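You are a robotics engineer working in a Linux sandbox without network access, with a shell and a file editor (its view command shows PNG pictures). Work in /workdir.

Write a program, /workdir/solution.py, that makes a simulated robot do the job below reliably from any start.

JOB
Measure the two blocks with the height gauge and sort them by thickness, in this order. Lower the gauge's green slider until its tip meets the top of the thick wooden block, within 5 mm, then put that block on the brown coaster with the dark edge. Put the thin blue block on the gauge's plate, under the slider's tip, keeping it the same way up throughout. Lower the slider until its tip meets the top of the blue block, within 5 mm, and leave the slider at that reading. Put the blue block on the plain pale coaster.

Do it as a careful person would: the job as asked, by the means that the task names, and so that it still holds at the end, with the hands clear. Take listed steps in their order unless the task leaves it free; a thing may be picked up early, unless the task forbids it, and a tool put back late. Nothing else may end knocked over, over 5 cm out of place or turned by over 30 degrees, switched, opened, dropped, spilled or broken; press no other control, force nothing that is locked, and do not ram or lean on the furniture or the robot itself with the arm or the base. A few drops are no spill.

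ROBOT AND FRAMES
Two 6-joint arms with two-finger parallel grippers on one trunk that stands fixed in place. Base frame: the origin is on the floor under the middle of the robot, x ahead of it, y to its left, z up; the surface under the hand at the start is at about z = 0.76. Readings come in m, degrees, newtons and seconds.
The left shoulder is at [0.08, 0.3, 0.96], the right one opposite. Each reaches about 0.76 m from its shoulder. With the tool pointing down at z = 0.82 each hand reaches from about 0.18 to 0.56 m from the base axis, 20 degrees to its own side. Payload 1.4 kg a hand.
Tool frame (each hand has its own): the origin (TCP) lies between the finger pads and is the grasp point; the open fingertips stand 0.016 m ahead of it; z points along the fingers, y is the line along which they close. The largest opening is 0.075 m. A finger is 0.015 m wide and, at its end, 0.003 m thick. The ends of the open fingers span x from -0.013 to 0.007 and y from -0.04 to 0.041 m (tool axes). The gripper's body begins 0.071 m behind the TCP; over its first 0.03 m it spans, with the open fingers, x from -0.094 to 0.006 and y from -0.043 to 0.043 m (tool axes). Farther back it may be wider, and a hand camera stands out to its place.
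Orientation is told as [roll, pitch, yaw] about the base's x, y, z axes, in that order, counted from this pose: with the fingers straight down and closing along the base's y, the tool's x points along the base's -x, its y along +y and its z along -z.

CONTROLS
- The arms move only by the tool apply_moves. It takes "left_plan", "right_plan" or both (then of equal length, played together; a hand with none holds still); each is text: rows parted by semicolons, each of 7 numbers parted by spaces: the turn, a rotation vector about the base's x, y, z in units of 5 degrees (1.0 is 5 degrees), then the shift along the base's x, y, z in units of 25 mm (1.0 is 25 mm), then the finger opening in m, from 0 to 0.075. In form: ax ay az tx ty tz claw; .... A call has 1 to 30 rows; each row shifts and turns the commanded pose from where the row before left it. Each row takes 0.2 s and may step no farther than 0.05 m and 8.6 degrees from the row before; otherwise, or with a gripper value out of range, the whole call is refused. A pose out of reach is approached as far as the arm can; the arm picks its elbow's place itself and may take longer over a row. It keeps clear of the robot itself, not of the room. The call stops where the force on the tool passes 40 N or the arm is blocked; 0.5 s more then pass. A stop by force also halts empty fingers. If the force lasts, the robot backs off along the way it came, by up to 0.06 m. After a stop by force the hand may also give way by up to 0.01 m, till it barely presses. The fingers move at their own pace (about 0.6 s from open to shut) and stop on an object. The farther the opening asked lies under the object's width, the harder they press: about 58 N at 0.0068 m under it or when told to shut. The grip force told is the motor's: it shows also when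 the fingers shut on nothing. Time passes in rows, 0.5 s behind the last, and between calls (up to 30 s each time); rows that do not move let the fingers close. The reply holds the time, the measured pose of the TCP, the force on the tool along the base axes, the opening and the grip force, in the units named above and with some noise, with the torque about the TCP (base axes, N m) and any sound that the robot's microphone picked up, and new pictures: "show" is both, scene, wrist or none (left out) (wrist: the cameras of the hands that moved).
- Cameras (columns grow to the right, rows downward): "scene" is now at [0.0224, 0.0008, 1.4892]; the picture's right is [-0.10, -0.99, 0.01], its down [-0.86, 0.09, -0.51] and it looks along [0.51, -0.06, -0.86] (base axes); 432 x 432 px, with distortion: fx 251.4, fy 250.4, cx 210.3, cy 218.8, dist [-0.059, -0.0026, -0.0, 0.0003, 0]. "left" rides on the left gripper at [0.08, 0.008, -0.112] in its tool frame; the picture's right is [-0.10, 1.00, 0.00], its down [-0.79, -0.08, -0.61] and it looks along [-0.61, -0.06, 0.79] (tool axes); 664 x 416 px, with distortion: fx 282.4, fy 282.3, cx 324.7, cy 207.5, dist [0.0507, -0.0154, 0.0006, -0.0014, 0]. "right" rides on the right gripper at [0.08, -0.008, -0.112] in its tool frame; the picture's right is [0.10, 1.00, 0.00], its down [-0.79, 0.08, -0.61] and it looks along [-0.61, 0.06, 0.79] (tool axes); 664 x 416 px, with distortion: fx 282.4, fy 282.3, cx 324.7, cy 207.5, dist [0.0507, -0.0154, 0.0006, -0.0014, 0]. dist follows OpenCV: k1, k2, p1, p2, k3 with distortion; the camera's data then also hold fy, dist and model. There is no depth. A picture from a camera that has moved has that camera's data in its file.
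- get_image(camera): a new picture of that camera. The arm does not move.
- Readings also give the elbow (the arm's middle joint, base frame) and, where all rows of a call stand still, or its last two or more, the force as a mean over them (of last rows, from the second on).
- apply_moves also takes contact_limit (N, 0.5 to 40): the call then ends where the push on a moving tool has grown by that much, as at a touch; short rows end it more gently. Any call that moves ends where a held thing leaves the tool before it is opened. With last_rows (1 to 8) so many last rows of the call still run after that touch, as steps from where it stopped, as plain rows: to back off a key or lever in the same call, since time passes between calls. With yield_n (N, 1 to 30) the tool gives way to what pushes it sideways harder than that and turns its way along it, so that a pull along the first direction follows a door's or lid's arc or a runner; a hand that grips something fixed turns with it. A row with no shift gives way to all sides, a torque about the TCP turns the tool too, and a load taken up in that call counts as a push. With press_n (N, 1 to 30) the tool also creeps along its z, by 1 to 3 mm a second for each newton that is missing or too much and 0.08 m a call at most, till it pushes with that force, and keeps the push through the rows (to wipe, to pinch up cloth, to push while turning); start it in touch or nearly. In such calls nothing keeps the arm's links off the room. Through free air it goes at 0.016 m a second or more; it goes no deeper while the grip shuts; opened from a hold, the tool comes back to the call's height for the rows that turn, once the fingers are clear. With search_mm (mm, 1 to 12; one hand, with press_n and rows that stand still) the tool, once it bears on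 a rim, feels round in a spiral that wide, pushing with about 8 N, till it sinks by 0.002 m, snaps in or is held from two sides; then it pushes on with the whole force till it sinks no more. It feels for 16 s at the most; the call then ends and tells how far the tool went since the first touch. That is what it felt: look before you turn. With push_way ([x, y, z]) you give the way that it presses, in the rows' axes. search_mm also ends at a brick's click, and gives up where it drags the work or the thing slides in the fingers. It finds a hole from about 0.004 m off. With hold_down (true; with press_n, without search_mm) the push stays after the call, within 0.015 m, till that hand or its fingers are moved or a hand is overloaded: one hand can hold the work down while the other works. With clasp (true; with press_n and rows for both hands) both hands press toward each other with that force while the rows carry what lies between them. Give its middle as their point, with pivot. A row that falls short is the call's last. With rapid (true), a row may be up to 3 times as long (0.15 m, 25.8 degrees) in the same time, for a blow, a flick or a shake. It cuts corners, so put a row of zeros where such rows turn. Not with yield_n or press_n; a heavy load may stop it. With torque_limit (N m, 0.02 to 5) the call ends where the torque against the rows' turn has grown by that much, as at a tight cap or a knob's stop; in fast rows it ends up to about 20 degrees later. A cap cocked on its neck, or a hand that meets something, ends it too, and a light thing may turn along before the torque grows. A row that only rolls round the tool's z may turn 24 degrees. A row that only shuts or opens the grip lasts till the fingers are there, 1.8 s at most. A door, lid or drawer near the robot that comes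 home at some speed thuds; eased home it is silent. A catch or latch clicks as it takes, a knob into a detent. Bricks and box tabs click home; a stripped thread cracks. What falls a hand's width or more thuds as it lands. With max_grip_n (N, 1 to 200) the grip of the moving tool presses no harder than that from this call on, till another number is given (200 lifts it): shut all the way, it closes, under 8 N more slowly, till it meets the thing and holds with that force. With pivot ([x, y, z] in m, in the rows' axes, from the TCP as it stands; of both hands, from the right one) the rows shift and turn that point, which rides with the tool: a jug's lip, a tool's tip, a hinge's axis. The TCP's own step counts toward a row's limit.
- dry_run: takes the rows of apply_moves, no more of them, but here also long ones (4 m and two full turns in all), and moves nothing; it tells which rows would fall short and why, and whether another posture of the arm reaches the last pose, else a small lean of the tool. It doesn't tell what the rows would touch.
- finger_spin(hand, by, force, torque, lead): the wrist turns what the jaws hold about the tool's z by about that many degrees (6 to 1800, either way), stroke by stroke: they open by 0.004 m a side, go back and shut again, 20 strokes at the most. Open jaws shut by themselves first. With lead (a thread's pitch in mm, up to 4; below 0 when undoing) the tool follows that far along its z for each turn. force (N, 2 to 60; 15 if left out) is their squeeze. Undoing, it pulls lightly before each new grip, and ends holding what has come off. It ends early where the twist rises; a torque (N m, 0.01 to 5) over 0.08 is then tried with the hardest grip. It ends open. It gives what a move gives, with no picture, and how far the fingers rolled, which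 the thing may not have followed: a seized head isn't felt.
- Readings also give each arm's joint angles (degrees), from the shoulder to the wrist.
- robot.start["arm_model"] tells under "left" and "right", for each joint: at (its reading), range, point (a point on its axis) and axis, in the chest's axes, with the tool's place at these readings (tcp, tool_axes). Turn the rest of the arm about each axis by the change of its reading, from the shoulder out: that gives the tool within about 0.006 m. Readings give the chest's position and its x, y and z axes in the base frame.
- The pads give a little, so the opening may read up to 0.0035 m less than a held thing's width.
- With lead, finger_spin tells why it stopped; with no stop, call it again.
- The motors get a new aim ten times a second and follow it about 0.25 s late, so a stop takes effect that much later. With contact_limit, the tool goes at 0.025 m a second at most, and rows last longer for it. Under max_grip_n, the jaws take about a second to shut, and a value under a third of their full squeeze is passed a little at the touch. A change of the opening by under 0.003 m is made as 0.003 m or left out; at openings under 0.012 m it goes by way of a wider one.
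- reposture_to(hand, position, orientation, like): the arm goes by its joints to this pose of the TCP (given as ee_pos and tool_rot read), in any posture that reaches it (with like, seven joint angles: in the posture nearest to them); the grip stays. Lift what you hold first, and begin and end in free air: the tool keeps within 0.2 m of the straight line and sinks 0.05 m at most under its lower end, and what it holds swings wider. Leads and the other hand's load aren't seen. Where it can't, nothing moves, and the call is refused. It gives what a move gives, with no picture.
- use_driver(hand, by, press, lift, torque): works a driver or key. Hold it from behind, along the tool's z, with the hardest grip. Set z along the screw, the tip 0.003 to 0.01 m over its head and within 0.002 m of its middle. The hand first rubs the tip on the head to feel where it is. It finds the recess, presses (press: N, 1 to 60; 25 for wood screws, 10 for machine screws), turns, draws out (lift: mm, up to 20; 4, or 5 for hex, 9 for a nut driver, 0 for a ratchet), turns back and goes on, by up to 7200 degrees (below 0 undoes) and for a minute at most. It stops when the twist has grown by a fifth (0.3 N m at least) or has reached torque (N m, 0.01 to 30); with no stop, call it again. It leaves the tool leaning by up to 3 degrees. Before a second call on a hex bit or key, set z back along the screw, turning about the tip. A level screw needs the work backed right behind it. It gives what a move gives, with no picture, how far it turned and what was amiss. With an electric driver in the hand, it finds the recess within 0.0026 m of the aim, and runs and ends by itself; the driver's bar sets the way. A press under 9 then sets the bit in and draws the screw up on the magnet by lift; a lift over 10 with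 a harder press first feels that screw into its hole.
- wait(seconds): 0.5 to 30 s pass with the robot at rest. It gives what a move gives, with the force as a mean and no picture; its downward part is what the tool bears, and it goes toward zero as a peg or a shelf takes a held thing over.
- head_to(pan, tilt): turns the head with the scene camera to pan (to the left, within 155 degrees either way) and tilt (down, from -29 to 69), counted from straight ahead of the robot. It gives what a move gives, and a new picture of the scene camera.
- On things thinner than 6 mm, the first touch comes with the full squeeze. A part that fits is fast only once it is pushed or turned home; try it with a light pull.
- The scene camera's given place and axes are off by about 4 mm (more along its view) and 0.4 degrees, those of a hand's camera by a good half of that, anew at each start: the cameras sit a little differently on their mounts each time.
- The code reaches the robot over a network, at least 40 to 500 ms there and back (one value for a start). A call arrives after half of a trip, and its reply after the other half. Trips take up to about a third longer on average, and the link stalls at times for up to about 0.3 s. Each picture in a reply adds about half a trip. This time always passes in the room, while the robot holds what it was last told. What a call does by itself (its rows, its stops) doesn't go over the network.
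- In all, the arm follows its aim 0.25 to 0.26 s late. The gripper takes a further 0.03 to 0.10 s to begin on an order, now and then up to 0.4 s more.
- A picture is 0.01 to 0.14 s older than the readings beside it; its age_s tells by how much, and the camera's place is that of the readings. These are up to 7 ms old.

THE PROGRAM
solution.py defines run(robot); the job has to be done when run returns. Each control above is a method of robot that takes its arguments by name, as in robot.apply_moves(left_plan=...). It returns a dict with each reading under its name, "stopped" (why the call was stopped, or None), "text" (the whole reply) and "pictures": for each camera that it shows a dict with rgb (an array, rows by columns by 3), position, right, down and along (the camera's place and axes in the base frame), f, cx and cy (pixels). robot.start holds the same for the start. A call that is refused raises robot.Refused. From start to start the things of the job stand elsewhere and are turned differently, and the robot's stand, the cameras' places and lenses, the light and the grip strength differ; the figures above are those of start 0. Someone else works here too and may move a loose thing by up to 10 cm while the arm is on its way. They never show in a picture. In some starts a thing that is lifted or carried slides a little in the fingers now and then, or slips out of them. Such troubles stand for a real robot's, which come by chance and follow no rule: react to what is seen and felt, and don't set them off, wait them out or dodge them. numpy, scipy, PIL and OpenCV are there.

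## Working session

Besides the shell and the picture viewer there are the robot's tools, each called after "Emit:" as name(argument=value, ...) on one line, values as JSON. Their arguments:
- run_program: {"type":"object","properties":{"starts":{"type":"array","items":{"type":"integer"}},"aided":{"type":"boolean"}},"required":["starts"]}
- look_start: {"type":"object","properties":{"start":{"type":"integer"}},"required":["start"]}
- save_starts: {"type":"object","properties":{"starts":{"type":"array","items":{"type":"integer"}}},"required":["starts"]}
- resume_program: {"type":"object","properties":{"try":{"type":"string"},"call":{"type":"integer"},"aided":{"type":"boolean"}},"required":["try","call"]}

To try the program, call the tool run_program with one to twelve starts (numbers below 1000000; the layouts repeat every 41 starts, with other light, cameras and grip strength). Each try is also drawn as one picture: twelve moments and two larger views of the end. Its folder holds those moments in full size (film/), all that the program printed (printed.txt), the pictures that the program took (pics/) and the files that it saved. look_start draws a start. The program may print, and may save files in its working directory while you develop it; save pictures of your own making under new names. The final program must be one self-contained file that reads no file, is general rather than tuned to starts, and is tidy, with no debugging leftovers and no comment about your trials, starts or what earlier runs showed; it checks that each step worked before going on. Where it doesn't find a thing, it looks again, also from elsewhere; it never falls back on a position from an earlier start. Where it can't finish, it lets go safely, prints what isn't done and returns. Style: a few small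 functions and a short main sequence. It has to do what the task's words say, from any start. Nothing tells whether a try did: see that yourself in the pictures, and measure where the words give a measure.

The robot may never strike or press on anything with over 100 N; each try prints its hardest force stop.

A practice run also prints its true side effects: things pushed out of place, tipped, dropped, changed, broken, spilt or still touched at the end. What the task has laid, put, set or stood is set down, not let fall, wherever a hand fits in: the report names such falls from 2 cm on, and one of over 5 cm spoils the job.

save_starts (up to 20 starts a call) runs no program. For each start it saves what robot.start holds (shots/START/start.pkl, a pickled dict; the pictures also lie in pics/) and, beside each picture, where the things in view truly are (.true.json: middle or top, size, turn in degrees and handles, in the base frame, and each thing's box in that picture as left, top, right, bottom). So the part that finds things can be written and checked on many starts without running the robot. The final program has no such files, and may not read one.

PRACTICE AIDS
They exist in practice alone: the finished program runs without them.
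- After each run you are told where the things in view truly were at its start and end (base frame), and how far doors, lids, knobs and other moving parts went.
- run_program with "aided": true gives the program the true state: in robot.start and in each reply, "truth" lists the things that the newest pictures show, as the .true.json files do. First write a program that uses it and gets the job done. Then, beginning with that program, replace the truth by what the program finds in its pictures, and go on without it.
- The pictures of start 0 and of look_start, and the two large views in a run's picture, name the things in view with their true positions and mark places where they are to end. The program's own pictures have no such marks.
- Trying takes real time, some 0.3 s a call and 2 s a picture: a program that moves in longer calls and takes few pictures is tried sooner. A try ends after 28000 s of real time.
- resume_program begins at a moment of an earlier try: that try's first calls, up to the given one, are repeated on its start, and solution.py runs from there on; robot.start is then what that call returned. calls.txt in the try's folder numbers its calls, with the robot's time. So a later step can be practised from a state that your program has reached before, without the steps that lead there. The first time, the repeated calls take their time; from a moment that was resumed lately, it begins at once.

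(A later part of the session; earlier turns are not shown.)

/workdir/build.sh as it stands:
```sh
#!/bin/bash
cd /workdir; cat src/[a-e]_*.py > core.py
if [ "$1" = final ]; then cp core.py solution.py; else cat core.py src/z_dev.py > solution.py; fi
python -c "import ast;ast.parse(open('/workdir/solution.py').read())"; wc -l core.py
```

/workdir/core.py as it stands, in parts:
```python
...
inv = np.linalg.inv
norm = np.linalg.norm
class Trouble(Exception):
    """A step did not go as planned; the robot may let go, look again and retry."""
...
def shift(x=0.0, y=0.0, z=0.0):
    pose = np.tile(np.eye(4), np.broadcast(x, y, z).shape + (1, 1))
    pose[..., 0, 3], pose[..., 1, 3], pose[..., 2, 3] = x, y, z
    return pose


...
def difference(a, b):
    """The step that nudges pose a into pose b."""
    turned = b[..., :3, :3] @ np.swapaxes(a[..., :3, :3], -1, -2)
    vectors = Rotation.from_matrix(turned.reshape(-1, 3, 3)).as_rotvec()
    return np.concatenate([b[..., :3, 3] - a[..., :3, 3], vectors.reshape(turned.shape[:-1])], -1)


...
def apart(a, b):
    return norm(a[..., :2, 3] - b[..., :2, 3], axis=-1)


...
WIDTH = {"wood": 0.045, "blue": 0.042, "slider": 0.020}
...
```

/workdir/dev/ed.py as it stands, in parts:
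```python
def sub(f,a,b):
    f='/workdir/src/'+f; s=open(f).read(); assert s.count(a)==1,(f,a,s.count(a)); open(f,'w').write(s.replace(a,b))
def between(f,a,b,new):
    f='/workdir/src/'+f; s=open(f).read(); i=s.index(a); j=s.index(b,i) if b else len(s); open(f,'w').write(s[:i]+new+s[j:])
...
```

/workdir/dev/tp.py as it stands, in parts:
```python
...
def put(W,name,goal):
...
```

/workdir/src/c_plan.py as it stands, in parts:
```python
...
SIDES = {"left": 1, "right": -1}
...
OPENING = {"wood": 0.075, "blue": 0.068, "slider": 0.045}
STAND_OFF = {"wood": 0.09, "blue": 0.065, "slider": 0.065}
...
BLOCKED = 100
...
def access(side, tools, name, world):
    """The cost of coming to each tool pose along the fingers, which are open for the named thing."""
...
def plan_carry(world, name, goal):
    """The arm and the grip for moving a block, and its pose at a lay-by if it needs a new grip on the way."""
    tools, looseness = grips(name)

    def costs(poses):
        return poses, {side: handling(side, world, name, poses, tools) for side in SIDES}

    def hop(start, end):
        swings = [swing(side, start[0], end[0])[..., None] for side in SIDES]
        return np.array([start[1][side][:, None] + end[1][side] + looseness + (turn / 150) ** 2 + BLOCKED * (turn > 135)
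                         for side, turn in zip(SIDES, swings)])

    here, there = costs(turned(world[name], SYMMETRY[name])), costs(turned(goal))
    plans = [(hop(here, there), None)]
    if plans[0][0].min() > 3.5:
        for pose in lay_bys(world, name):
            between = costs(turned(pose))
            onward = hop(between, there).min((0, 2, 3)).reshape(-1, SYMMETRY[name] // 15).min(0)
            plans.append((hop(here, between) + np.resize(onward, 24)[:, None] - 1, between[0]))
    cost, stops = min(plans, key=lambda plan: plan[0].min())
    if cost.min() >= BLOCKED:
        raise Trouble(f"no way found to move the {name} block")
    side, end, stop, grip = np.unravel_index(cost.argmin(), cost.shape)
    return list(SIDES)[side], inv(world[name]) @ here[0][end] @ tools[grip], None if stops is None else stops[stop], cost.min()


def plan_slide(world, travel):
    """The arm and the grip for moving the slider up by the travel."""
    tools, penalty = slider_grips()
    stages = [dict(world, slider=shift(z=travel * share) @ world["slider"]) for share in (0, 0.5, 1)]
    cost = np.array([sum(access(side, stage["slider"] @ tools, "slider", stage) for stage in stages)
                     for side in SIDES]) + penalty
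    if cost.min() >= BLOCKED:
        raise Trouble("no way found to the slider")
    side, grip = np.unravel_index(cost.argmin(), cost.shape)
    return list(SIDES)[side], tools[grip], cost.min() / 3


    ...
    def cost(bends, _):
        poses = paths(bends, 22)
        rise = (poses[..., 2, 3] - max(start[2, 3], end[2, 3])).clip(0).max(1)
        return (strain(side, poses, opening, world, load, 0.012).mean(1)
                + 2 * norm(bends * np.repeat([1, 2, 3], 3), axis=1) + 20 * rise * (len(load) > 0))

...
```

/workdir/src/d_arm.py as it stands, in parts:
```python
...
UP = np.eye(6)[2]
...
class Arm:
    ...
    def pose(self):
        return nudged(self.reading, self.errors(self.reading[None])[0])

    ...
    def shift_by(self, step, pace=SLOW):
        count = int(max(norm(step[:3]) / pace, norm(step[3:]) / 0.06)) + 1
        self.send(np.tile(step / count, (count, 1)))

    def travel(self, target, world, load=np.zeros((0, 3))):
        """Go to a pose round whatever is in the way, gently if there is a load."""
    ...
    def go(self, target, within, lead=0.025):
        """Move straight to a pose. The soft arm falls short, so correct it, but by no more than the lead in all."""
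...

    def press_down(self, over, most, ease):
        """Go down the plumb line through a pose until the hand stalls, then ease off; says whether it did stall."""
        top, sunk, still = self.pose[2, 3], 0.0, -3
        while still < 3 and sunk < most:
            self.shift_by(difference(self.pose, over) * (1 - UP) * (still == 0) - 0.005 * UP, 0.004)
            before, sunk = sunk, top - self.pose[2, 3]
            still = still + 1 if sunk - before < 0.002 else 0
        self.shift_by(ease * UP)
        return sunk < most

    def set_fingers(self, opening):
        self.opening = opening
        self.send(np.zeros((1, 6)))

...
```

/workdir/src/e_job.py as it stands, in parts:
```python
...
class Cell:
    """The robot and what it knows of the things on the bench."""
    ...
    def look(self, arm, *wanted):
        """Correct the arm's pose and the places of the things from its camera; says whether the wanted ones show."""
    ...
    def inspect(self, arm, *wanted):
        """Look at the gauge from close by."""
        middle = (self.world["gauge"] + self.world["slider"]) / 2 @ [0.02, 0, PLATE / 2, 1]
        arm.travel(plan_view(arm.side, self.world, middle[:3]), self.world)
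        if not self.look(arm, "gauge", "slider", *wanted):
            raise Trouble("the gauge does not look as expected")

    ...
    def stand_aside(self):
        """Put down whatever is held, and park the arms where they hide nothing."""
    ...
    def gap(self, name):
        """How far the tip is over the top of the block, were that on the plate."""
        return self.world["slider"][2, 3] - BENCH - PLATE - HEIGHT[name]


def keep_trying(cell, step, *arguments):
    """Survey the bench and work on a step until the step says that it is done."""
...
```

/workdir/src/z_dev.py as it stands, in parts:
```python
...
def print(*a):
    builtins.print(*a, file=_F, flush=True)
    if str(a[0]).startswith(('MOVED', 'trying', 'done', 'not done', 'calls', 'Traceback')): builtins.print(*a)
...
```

```bash
cd /workdir; cat src/e_job.py src/z_dev.py
```

```text
# ---------------------------------------------------------------- the job

SEEN, GLIMPSED = 0.42, 0.3
# Where a block belongs on each support.
SPOTS = {"gauge": shift(-0.002, 0, PLATE), "brown": shift(z=HEIGHT["brown"]), "pale": shift(z=HEIGHT["pale"])}
# How far to ease off after a touch; the wood's weight has the arm pulling up as it is.
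EASE = {"wood": 0.0, "blue": 0.02, "slider": 0.02}
FIXED, UPRIGHT = np.zeros(6), 0.005 * UP
FLAT, PINCHED = np.array([0.004, 0.004, 0, 0, 0, 0.08]), np.repeat([0.001, 0.008], 3)


class Cell:
    """The robot and what it knows of the things on the bench."""

    def __init__(self, robot):
        self.robot, self.head = robot, robot.start["head pan, tilt"]
        self.arms = {side: Arm(robot, side) for side in SIDES}
        self.world = {"robot": np.eye(4)}
        self.held = self.grip = None
        view = View(robot.start["pictures"]["scene"])
        if self.find_gauge(view):
            self.find(view, "wood", self.world["gauge"], 0.13)

    # Looking

    def find(self, view, name, near, radius, enough=SEEN):
        """Note where the picture shows a thing, if it does."""
        trial = dict(self.world)
        trial[name] = search(view, self.world, name, near, radius)
        refine(view, trial, {name: FLAT})
        score = view.match(name, trial[name][None], trial)[0][0]
        if score > enough:
            self.world[name] = trial[name]
        return score > enough

    def find_slider(self, view, leeway):
        """Note the slider's height where the picture shows it farther than the leeway from what is known."""
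        world = self.world
        sliders = world["gauge"] @ shift(z=np.arange(PLATE, PLATE + 0.112, 0.001))
        scores = view.match("slider", sliders, without(world, "slider"))[0]
        seen = sliders[scores.argmax()]
        if "slider" not in world or scores.max() > SEEN and abs(seen - world["slider"])[2, 3] > leeway:
            world["slider"] = seen

    def find_gauge(self, view):
        world = self.world
        if not self.find(view, "gauge", world.get("gauge", shift(0.4, 0, BENCH)), 0.7):
            return False
        if "slider" in world:
            world["slider"] = world["gauge"] @ shift(z=world["slider"][2, 3] - BENCH)
        world["bench"] = world["gauge"]
        self.find_slider(view, 0.01)
        return True

    def survey(self):
        """Find every thing with the head's camera: near where it was, then farther off and with the head turned."""
        missing, world = ["gauge", "wood", "blue", "brown", "pale"], self.world
        near = {"wood", *world}
        for pan, tilt in (0, 0), (0, 0), (-25, 0), (25, -10), (-50, -10), (50, -15):
            view = View(self.robot.head_to(pan=self.head[0] + pan, tilt=self.head[1] + tilt)["pictures"]["scene"])
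            if "gauge" in missing and not self.find_gauge(view):
                continue
            missing = [name for name in missing if name != "gauge" and
                       not self.find(view, name, world.get(name, world["gauge"]), 0.13 if name in near else 0.6)]
            near = ()
            if not missing:
                return
        raise Trouble("not found: " + ", ".join(missing))

    def look(self, arm, *wanted):
        """Correct the arm's pose and the places of the things from its camera; says whether the wanted ones show."""
        view, world, spread = arm.view(), self.world, arm.doubt() * (1.5 if self.held == "wood" else 1)
        mount, names = inv(view.pose) @ arm.pose, list(without(world, "robot", "bench", self.held))
        if self.held:
            self.find_load(view, arm.pose)
            view.blank(transform(world.pop(self.held), block_points(self.held)), 4)
        for side in -1, 1:
            view.blank(transform(arm.pose, finger_points(arm.width, side)), 8)
        step = -align(view, world, names, arm.pose, np.diag(spread))
        tool = nudged(arm.pose, step)
        view.pose = tool @ inv(mount)
        if "slider" in wanted:
            self.find_slider(view, 0.003)
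        for name in without(dict.fromkeys(wanted), "gauge", "slider"):
            self.find(view, name, world[name], 0.03, GLIMPSED) or self.find(view, name, world[name], 0.13)
        spreads = {name: FLAT * (1 if name in wanted else 0.4) for name in names}
        refine(view, world, dict(spreads, camera=spread, gauge=FIXED, slider=UPRIGHT), tool, step)
        matches = {name: np.ravel(view.match(name, world[name][None], world)) for name in names}
        clearness = sum(score * share for score, share in matches.values() if score > GLIMPSED)
        arm.learn(view.pose @ mount, min(clearness, 1) ** 2 * (self.held != "wood"))
        if self.held:
            world[self.held] = arm.pose @ inv(self.grip)
            return all(score > GLIMPSED / 2 or share < 0.3 for score, share in map(matches.get, wanted))
        return all(matches[name][0] > GLIMPSED for name in wanted)

    def find_load(self, view, tool):
        """See whether the block has slid down in the fingers or, if it is the heavy one, turned between them."""
        name, pads = self.held, tool[:3, 1]
        level, tipping = np.cross(pads, UP[:3]), 0.08 * (name == "wood")
        fits = []
        for down, aside, round_pads in (0.002, 0.002, 0), (0.016, 0.005, tipping):
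            ways = np.array([down * UP, [*aside * level, 0, 0, 0], [0, 0, 0, *round_pads * pads], [*0.0015 * pads, 0, 0, 0]])
            trial = {name: tool @ inv(self.grip)}
            trial[name] = nudged(tool, align(view, trial, [name], tool, ways)) @ inv(self.grip)
            refine(view, trial, {name: PINCHED})
            fits.append((view.match(name, trial[name][None], trial)[0][0], trial[name]))
        (unmoved, _), (moved, pose) = fits
        if moved > unmoved + 0.12:
            self.grip = inv(pose) @ tool
        self.world[name] = tool @ inv(self.grip)

    def inspect(self, arm, *wanted):
        """Look at the gauge from close by."""
        middle = (self.world["gauge"] + self.world["slider"]) / 2 @ [0.02, 0, PLATE / 2, 1]
        arm.travel(plan_view(arm.side, self.world, middle[:3]), self.world)
        if not self.look(arm, "gauge", "slider", *wanted):
            raise Trouble("the gauge does not look as expected")

    # Handling

    def take(self, arm, name, grip):
        """Shut the fingers on a thing, with the grip given in the thing's frame."""
        world, back = self.world, shift(z=-STAND_OFF[name])
        arm.set_fingers(OPENING[name])
        for _ in range(3):
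            arm.travel(world[name] @ grip @ back, world)
            if not self.look(arm, name):
                raise Trouble(f"{name} is no longer where it was")
            target = world[name] @ grip
            if norm(difference(arm.pose, target @ back)[:3]) < 0.02:
                break
        if access(arm.side, target[None], name, world)[0] >= BLOCKED:
            raise Trouble(f"no room to grip {name}")
        for short in STAND_OFF[name] - 0.02, 0.028, 0.011:
            arm.go(target @ shift(z=-short), 0.006)
        arm.go(target, 0.003)
        arm.set_fingers(0)
        if not 0.4 * WIDTH[name] < arm.width < WIDTH[name] + 0.004:
            raise Trouble(f"the fingers missed {name}")

    def let_go(self, arm, name):
        self.held = None
        arm.set_fingers(OPENING[name])
        arm.back_off(STAND_OFF[name])

    def lift(self, arm, name):
        """Free the gripped block and raise it, farther if it is seen to have slid down."""
        floor, outside = self.world[name][2, 3], way_out(self.world, name, self.world[name][None])[0] @ arm.pose
        self.held, self.grip = name, inv(self.world[name]) @ arm.pose
        arm.go(outside, 0.006, 0.04)
        arm.go(shift(z=HOVER[name]) @ outside, 0.005, 0.07)
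        self.look(arm)
        lowest = transform(self.world[name], block_points(name))[:, 2].min()
        arm.go(shift(z=max(floor + HOVER[name] - lowest, 0)) @ arm.pose, 0.008, 0.07)

    def deliver(self, arm, support, places):
        """Set the held block down at the handiest of the places, which are given in the support's frame."""
        world, name = self.world, self.held
        for attempt in range(4):
            grip, poses = self.grip, world[support] @ places
            world[name] = arm.pose @ inv(grip)
            turns = swing(arm.side, world[name][None], poses)[0]
            cost = handling(arm.side, world, name, poses, grip[None])[:, 0] + BLOCKED * (turns > 135)
            cost += apart(poses, world[name]) * (100 if attempt else 4) + (turns / 20 if attempt else (turns / 150) ** 2)
            if cost.min() >= BLOCKED:
                raise Trouble(f"no room to set {name} down")
            pose = poses[cost.argmin()]
            out = way_out(world, name, pose[None])[0]
            hover = shift(z=HOVER[name]) @ out @ pose @ grip
            if attempt and apart(arm.pose, hover) < 0.02:
                break
            arm.travel(hover, without(world, name), transform(inv(grip), block_points(name)))
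            if not self.look(arm, *{support} - {"bench"}):
                raise Trouble(f"{support} is no longer where it was")
        arm.go(hover, 0.006, 0.04)
        if not arm.press_down(hover, 0.055, EASE[name]):
            raise Trouble(f"nothing bears {name}")
        arm.go(inv(out) @ arm.pose, 0.004, 0.04)
        world[name] = pose
        self.let_go(arm, name)

    def unload(self, arm):
        """Get rid of what the fingers hold: at a lay-by, or else where it is."""
        if self.held and arm.width > 0.01:
            try:
                places = np.concatenate([turned(pose) for pose in lay_bys(self.world, self.held)])
                return self.deliver(arm, "bench", inv(self.world["bench"]) @ places)
            except Trouble:
                arm.press_down(arm.pose, 0.1, EASE[self.held])
        self.let_go(arm, self.held or "blue")

    def move_slider(self, arm, grip, height):
        """Take the slider to a height; on its way down, until the tip meets something there."""
        self.take(arm, "slider", grip)
        travel, start = height - self.world["slider"][2, 3], arm.pose
        if travel > 0:
            arm.go(shift(z=travel) @ start, 0.006, 0.05)
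        else:
            arm.shift_by(travel * UP, 0.005)
            arm.press_down(start, 0.035, EASE["slider"])
        self.world["slider"] = shift(z=arm.pose[2, 3] - start[2, 3]) @ self.world["slider"]
        self.let_go(arm, "slider")

    def stand_aside(self):
        """Put down whatever is held, and park the arms where they hide nothing."""
        for arm in self.arms.values():
            if arm.opening == 0:
                self.unload(arm)
            if apart(arm.pose, base_of(arm.side)) < 0.2 and not arm.evidence.any():
                arm.send([np.array([0.045, 0, 0.015, 0, 0, 0])])
            if apart(arm.pose, parking(arm.side)) > 0.04:
                try:
                    arm.travel(parking(arm.side), self.world)
                except Trouble:
                    arm.back_off(0.03)
                    raise

    # Judging

    def spot(self, goal):
        return self.world[goal] @ SPOTS[goal]

    def lies_on(self, name, goal, within=0.013):
        return apart(self.world[name], self.spot(goal)) < within

    def gap(self, name):
        """How far the tip is over the top of the block, were that on the plate."""
        return self.world["slider"][2, 3] - BENCH - PLATE - HEIGHT[name]


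def keep_trying(cell, step, *arguments):
    """Survey the bench and work on a step until the step says that it is done."""
    for _ in range(8):
        try:
            cell.stand_aside()
            cell.survey()
            if step(cell, *arguments):
                return True
        except (Trouble, cell.robot.Refused) as trouble:
            print("trying again:", trouble)
    return False


def put(cell, name, goal):
    """One go at moving a block to its goal; true if it is there already."""
    if cell.lies_on(name, goal):
        return True
    if goal == "gauge" and cell.gap(name) < 0.006:
        height = BENCH + PLATE + 0.104
        side, grip, _ = plan_slide(cell.world, height - cell.world["slider"][2, 3])
        cell.inspect(cell.arms[side])
        cell.move_slider(cell.arms[side], grip, height)
        return False
    side, grip, lay_by, _ = plan_carry(cell.world, name, cell.spot(goal))
    arm = cell.arms[side]
    if not arm.evidence.any():
        cell.inspect(arm)
    cell.take(arm, name, grip)
    cell.lift(arm, name)
    if lay_by is None:
        cell.deliver(arm, goal, turned(SPOTS[goal]))
    else:
        cell.deliver(arm, "bench", inv(cell.world["bench"]) @ lay_by[None])
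    return False


def measure(cell, name):
    """One go at lowering the tip onto a block under it; true if the tip is then seen on the block."""
    if not put(cell, name, "gauge"):
        return False
    side, grip, _ = plan_slide(cell.world, -cell.gap(name))
    arm = cell.arms[side]
    cell.inspect(arm, name)
    if cell.lies_on(name, "gauge", 0.018):
        cell.move_slider(arm, grip, BENCH + PLATE + HEIGHT[name])
        cell.inspect(arm, name)
    return cell.lies_on(name, "gauge", 0.018) and abs(cell.gap(name)) < 0.003


def run(robot):
    cell = Cell(robot)
    steps = [("measure the wooden block", measure, "wood"),
             ("put the wooden block on the brown coaster", put, "wood", "brown"),
             ("measure the blue block", measure, "blue"),
             ("put the blue block on the pale coaster", put, "blue", "pale"),
             ("see that the wooden block is still on the brown coaster", put, "wood", "brown")]
    while steps and keep_trying(cell, *steps[0][1:]):
        steps.pop(0)
    with suppress(Trouble, robot.Refused):
        cell.stand_aside()
    print("not done: " + "; ".join(step[0] for step in steps) if steps else "done")


# ================= development logging (not part of the final program)
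import pickle, time, traceback
np.set_printoptions(precision=1, suppress=True, linewidth=200)
_LOG, _T, _VIEWS = [], {}, []
import builtins
_F = open('detail.txt', 'w')
def print(*a):
    builtins.print(*a, file=_F, flush=True)
    if str(a[0]).startswith(('MOVED', 'trying', 'done', 'not done', 'calls', 'Traceback')): builtins.print(*a)
_NAMES = {'wood block': 'wood', 'printed mounting block': 'blue', 'coaster': 'brown', 'birch coaster blank': 'pale'}
def _fresh(r):
    for x in r.get('truth') or []:
        if x['name'] in _NAMES and _NAMES[x['name']] in _T and 'stopped' in r:
            n = _NAMES[x['name']]; d = np.linalg.norm(np.subtract(x['centre'][:2], _T[n][:2]))
            far = min(np.linalg.norm(np.subtract(r[s + '_ee_pos'], x['centre'])) if r[s + '_gripper_width'] < .05 else 1 for s in SIDES if s + '_ee_pos' in r)
            if d > .012 and far > .07: print('MOVED', n, 'by %.0f mm at call' % (d * 1000), _P.n)
        if x['name'] in _NAMES:
            n = _NAMES[x['name']]; new = (*x['centre'][:2], x['foot_top_z'][0], x['yaw'], x['tilt'])
            if n in _T and np.linalg.norm(np.subtract(new[:3], _T[n][:3])) > .004 or n in _T and abs(new[4] - _T[n][4]) > 2: print('      TRUTH', n, _T[n], '->', new); _T[n] = new
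            _T.setdefault(n, new)
        if x['name'] == 'gauge slider':
            if abs(_T.get('now', 0) - x['now']) > .0004: print('      TRUTH reading %.1f' % (110 - x['now'] * 1000)); _T['now'] = x['now']
class _Proxy:
    def __init__(s, r): s._r = r; s.start = r.start; s.Refused = r.Refused; s.n = 0; s.t = 0; _fresh(r.start)
    def __getattr__(s, k):
        def f(**kw):
            r = getattr(s._r, k)(**kw); s.n += 1; s.t = r.get('t', s.t); _fresh(r); _LOG.append((k, kw, {a: b for a, b in r.items() if a not in ('pictures', 'text')}))
            if r.get('pictures'): _Proxy.pic = list(r['pictures'].values())[0]
            return r
        return f
def _wrap(cls, name, after):
    old = getattr(cls, name)
    def new(self, *a, **k):
        try: res = old(self, *a, **k)
        except Trouble as e: print('   [%d] %s TROUBLE %s' % (_P.n, name, e)); raise
        after(self, res, *a, **k); return res
    setattr(cls, name, new)
def _fmt(W): return ' '.join('%s(%.0f %.0f %.0f %.0f)' % (n[:2], *(W[n][:3, 3] * 1000), heading(W[n])) for n in ('gauge', 'wood', 'blue', 'brown', 'pale') if n in W) + (' rd %.1f' % ((W['slider'][2, 3] - .795) * 1000) if 'slider' in W else '')
_oldinit = View.__init__
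def _vinit(self, p): _oldinit(self, p); View.last = self
View.__init__ = _vinit
def _scores(W):
    v = View.last; return ' '.join('%s %.2f/%.2f' % (n[:2], *[x[0] for x in v.match(n, W[n][None], W)]) for n in W if n in EDGES and n != 'robot')
def _keep(tag, c, before=None): _VIEWS.append(dict(tag='%d %s' % (_P.n, tag), pic=_Proxy.pic, pose=View.last.pose, usable=np.packbits(View.last.usable), world=dict(c.world), before=before, truth=dict(_T)))
def _e(d): return '%s %s' % (d[:3] * 1000, np.degrees(d[3:]))
_oldlook = Cell.look
def _look(c, arm, *w):
    before = dict(world=dict(c.world), held=c.held, grip=c.grip, pose=arm.pose, doubt=arm.doubt(), reading=arm.reading, width=arm.width, side=arm.side, wanted=w)
    res = _oldlook(c, arm, *w); _keep('look %s %s' % (arm.side, w), c, before)
    print('  [%d] look %s %s -> %s corr %s | %s\n        %s' % (_P.n, arm.side, w, bool(res), _e(difference(before['pose'], arm.pose)), _scores(c.world), _fmt(c.world)), ('grip change ' + _e(difference(before['grip'], c.grip))) if c.held else '')
    return res
Cell.look = _look
_wrap(Cell, 'survey', lambda c, r: (_keep('survey', c), print('[%d] t=%.0f survey %s | %s' % (_P.n, _P.t, _fmt(c.world), _scores(c.world)))))
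_wrap(Cell, 'take', lambda c, r, arm, n, g: print('  [%d] took %s %s width %.1f off %s' % (_P.n, n, arm.side, arm.width * 1000, _e(difference(c.world[n] @ g, arm.pose)))))
_wrap(Cell, 'lift', lambda c, r, arm, n: print('  [%d] lifted width %.1f' % (_P.n, arm.width * 1000)))
_wrap(Cell, 'deliver', lambda c, r, arm, n, p: print('  [%d] delivered' % _P.n, _fmt(c.world)))
_wrap(Cell, 'move_slider', lambda c, r, arm, g, h: print('  [%d] slid' % _P.n, _fmt(c.world)))
_wrap(Arm, 'travel', lambda a, r, t, *k: print('    [%d] travel %s to %s off %s' % (_P.n, a.side, t[:3, 3] * 1000, _e(difference(t, a.pose)))))
_wrap(Arm, 'go', lambda a, r, t, *k, **kw: print('    [%d] go off %s' % (_P.n, _e(difference(t, a.pose)))))
_wrap(Arm, 'press_down', lambda a, r, *k: print('    [%d] pressed %s at %s' % (_P.n, r, a.pose[:3, 3] * 1000)))
_pc, _ps, _run = plan_carry, plan_slide, run
def plan_carry(W, n, g):
    r = _pc(W, n, g); print('  plan carry', n, r[0], 'tilt %.0f' % np.degrees(np.arccos(-r[1][2, 2])), r[1][:3, 3] * 1000, None if r[2] is None else r[2][:3, 3] * 1000, *r[3:]); return r
def plan_slide(W, t):
    r = _ps(W, t); print('  plan slide', r[0], r[1][:3, 2], r[1][:3, 3] * 1000, *r[2:]); return r
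def run(robot):
    global _P
    _P = _Proxy(robot); t = time.process_time()
    try: _run(_P)
    except Exception: traceback.print_exc(); print(traceback.format_exc())
    finally:
        print('calls', _P.n, 'sim time', _P.t, 'cpu %.0f' % (time.process_time() - t)); pickle.dump(dict(log=_LOG, views=_VIEWS), open('log.pkl', 'wb'))
```

```bash
cd /workdir; cat dev/ed.py dev/det.sh; cat dev/tp.py; ls; ls runs 2>/dev/null | tail -12
```

```text
def sub(f,a,b):
    f='/workdir/src/'+f; s=open(f).read(); assert s.count(a)==1,(f,a,s.count(a)); open(f,'w').write(s.replace(a,b))
def between(f,a,b,new):
    f='/workdir/src/'+f; s=open(f).read(); i=s.index(a); j=s.index(b,i) if b else len(s); open(f,'w').write(s[:i]+new+s[j:])
A,B,C,D,J,Z='a_geometry.py','b_vision.py','c_plan.py','d_arm.py','e_job.py','z_dev.py'
#!/bin/bash
# det.sh RUN_startS a b : detail lines between calls a and b
awk -v a=$2 -v b=$3 '{ if (match($0,/\[[0-9]+\]/)) n=substr($0,RSTART+1,RLENGTH-2)+0; if (n>=a && n<=b) print }' /workdir/runs/$1/detail.txt | sed -E 's/TRUTH ([a-z]+) \(.*\) -> /T \1 /; s/^ +//' | cut -c1-${4:-210}
import sys,time,pickle; sys.path.insert(0,'/workdir/dev')
from tv import *
exec(open('/workdir/src/c_plan.py').read())
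def desc(W,tool):
    l=inv(W['gauge'])@tool; z=l[:3,2]; return 'tilt%3.0f az%4.0f'%(np.degrees(np.arccos(-z[2])),np.degrees(np.arctan2(-l[0,1],l[1,1])))
def put(W,name,goal):
    out=''
    for k in range(3):
        side,grip,stop,c=plan_carry(W,name,goal)
        poses=turned(goal) if stop is None else stop[None]
        sw=swing(side,(W[name]@grip@turn('z',180))[None]*0+W[name]@turn('z',np.degrees(np.arctan2(-grip[0,1],grip[1,1]))),poses)[0]
        g0=turn('z',-np.degrees(np.arctan2(-grip[0,1],grip[1,1])))@grip
        cc=handling(side,W,name,poses,g0[None])[:,0]+(sw/150)**2+BLOCKED*(sw>135); end=poses[cc.argmin()]
        l=(inv(W['gauge'])@end)[:2,3]
        out+=' %s %s>%4.0f o%3.0f,%2.0f c%.1f%s'%(side[0],desc(W,W[name]@grip),heading(inv(W['gauge'])@end),g0[0,3]*1000,g0[2,3]*1000,c,'' if stop is None else ' via(%.2f %.2f)'%tuple(l))
        if ROUTES:
            o=without(W,name); a=shift(z=HOVER[name])@way_out(W,name,W[name][None])[0]@W[name]@grip; b=shift(z=HOVER[name])@way_out(W,name,end[None])[0]@end@g0
            plan_route(side,parking(side),W[name]@grip@shift(z=-STAND_OFF[name]),OPENING[name],W)
            p=plan_route(side,a,b,WIDTH[name],o,transform(inv(g0),block_points(name)))
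            out+=' rise%2.0f'%((p[:,2,3].max()-max(a[2,3],b[2,3]))*1000)
        W[name]=end
        if ROUTES: plan_route(side,end@g0@shift(z=-STAND_OFF[name]),parking(side),OPENING[name],W)
        if stop is None: return out
    return out+' LOOP'
def slide(W,name):
    tr=W[name][2,3]+HEIGHT[name]-W['slider'][2,3]; side,g,c=plan_slide(W,tr)
    if ROUTES: plan_route(side,parking(side),W['slider']@g@shift(z=-STAND_OFF['slider']),.045,W)
    W['slider']=shift(z=tr)@W['slider']
    if ROUTES: plan_route(side,W['slider']@g@shift(z=-STAND_OFF['slider']),parking(side),.045,W)
    return ' %s z%s c%.1f'%(side[0],g[:3,2].round(1),c)
ROUTES='r' in sys.argv
if __name__=='__main__':
  for s in [int(a) for a in sys.argv[1:] if a.isdigit()]:
    W=true_world(s); t=time.time(); o='%2d'%s
    if 'm' in sys.argv:
        r2=np.random.default_rng(s+int(time.time()))
        while True:
            n=r2.choice(['wood','blue','brown','pale']); d=r2.normal(size=2); d*=r2.uniform(.03,.1)/norm(d); p=resting(without(W,n),n,*(W[n][:2,3]+d),heading(W[n])+r2.uniform(-30,30)); l=(inv(W['gauge'])@p)[:3,3]
            r={'wood':.056,'blue':.03,'brown':.05,'pale':.045}
            if l[0]<-.11+r[n]*.5 or l[0]>.18-r[n]: continue
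            if any(apart(p,W[k])<r[k]+r[n] for k in r if k!=n): continue
            dp=SHAPES['gauge'][0].distance(l*[1,1,0]+[0,0,.017]); dp=max(abs(l[0]-.035)-.11,abs(l[1])-.08)
            if (dp>-.02 or l[0]>.04) if n=='wood' else dp<r[n]: continue
            W[n]=p; o+=' moved %s to %.3f %.3f'%(n,*l[:2]); break
    try:
        if apart(W['wood'],W['gauge'])>.015: o+=' |back'+put(W,'wood',W['gauge']@shift(-.002,0,PLATE))
        o+=slide(W,'wood'); o+=' |W'+put(W,'wood',W['brown']@shift(z=.01)@turn('z',heading(W['gauge']))); o+=' |B'+put(W,'blue',W['gauge']@shift(-.002,0,PLATE)); o+=' |'+slide(W,'blue'); o+=' |P'+put(W,'blue',W['pale']@shift(z=.008)@turn('z',heading(W['gauge'])))
    except Trouble as e: o+=' TROUBLE '+str(e)
    print(o,'%.0fs'%(time.time()-t),flush=True)
build.sh
core.py
dev
k0.py
m0.png
m1.png
m2.png
m3.png
pics
runs
shots
solution.py
src
start0
t1.py
t2.py
t3.py
t4.py
t5.py
t6.py
t7.py
t8.py
tab.py
z.png
010_start14
010_start22
010_start3
010_start4
010_start9
011_start1
011_start10
011_start11
011_start12
011_start14
011_start17
011_start2
```

```bash
cd /workdir; cp -r src /tmp/src_011; cat > /tmp/e1.py <<'EOF'
import sys; sys.path.insert(0,'/workdir/dev')
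from ed import *
sub(C,"    return list(SIDES)[side], inv(world[name]) @ here[0][end] @ tools[grip], None if stops is None else stops[stop], cost.min()",
      "    return list(SIDES)[side], inv(world[name]) @ here[0][end] @ tools[grip], None if stops is None else stops[stop]")
sub(C,"    return list(SIDES)[side], tools[grip], cost.min() / 3","    return list(SIDES)[side], tools[grip]")
sub(J,"side, grip, _ = plan_slide(cell.world, height","side, grip = plan_slide(cell.world, height")
sub(J,"side, grip, _ = plan_slide(cell.world, -cell","side, grip = plan_slide(cell.world, -cell")
sub(J,"side, grip, lay_by, _ = plan_carry","side, grip, lay_by = plan_carry")

between(D,"    def press_down(","    def set_fingers",'''    def press_down(self, over, most, patience, ease):
        """Go down the plumb line through a pose till the hand stalls, then ease off; says whether it did stall."""
        top, sunk, still = self.pose[2, 3], 0.0, -3
        while still < patience and sunk < most:
            self.shift_by(difference(self.pose, over) * (1 - UP) * (still == 0) - 0.005 * UP, 0.004)
            before, sunk = sunk, top - self.pose[2, 3]
            still = still + 1 if sunk - before < 0.002 else 0
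        self.shift_by(ease * UP)
        return sunk < most

''')
sub(J,'''# How far to ease off after a touch; the wood's weight has the arm pulling up as it is.
EASE = {"wood": 0.0, "blue": 0.02, "slider": 0.02}''','''# For how many steps to press at a touch, and how far to ease off then. The wood's weight has the arm pulling up as it is.
TOUCH = {"wood": (3, 0.0), "blue": (3, 0.02), "slider": (5, 0.025)}''')
sub(J,"hover, 0.055, EASE[name])","hover, 0.055, *TOUCH[name])")
sub(J,"0.1, EASE[self.held])","0.1, *TOUCH[self.held])")
sub(J,'0.035, EASE["slider"])','0.035, *TOUCH["slider"])')

between(J,"    def take(","    def let_go",'''    def aim(self, arm, name, grip):
        """The tool pose for a grip, after a new look at the thing."""
        if not self.look(arm, name):
            raise Trouble(f"{name} is no longer where it was")
        return self.world[name] @ grip

    def take(self, arm, name, grip):
        """Shut the fingers on a thing, with the grip given in the thing's frame."""
        back, target = shift(z=-STAND_OFF[name]), self.world[name] @ grip
        arm.set_fingers(OPENING[name])
        for _ in range(3):
            arm.travel(target @ back, self.world)
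            target = self.aim(arm, name, grip)
            if norm(difference(arm.pose, target @ back)[:3]) < 0.02:
                break
        if access(arm.side, target[None], name, self.world)[0] >= BLOCKED:
            raise Trouble(f"no room to grip {name}")
        arm.go(target @ back @ shift(z=0.02), 0.006)
        before, target = target, self.aim(arm, name, grip)
        if apart(before, target) > 0.012:
            raise Trouble(f"{name} has moved")
        for short, within in (0.028, 0.006), (0.011, 0.006), (0, 0.003):
            arm.go(target @ shift(z=-short), within)
        arm.set_fingers(0)
        if not 0.4 * WIDTH[name] < arm.width < WIDTH[name] + 0.004:
            raise Trouble(f"the fingers missed {name}")

''')
between(J,"def run(robot):",None,'''def check(cell):
    """True if both blocks lie on their coasters and the slider has kept its reading; else one go at mending that."""
    if not (put(cell, "wood", "brown") and put(cell, "blue", "pale")):
        return False
    cell.inspect(cell.arms[plan_slide(cell.world, 0)[0]])
    if abs(cell.gap("blue")) < 0.004:
        return True
    if not keep_trying(cell, measure, "blue"):
        raise Trouble("the slider has lost its reading")
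    return False


def run(robot):
    cell = Cell(robot)
    steps = [("measure the wooden block", measure, "wood"),
             ("put the wooden block on the brown coaster", put, "wood", "brown"),
             ("measure the blue block", measure, "blue"),
             ("put the blue block on the pale coaster", put, "blue", "pale"),
             ("see that the blocks and the slider have stayed in place", check)]
    while steps and keep_trying(cell, *steps[0][1:]):
        steps.pop(0)
    with suppress(Trouble, robot.Refused):
        cell.stand_aside()
    print("not done: " + "; ".join(step[0] for step in steps) if steps else "done")
''')
sub(J,'''    if not keep_trying(cell, measure, "blue"):
        raise Trouble("the slider has lost its reading")
    return False''','''    keep_trying(cell, measure, "blue")
    return False''')
EOF
python /tmp/e1.py; sed -i 's/side,grip,stop,c=plan_carry(W,name,goal)/side,grip,stop=plan_carry(W,name,goal); c=0/; s/side,g,c=plan_slide(W,tr)/side,g=plan_slide(W,tr); c=0/' dev/tp.py; ./build.sh
```

```text
1017 core.py
```

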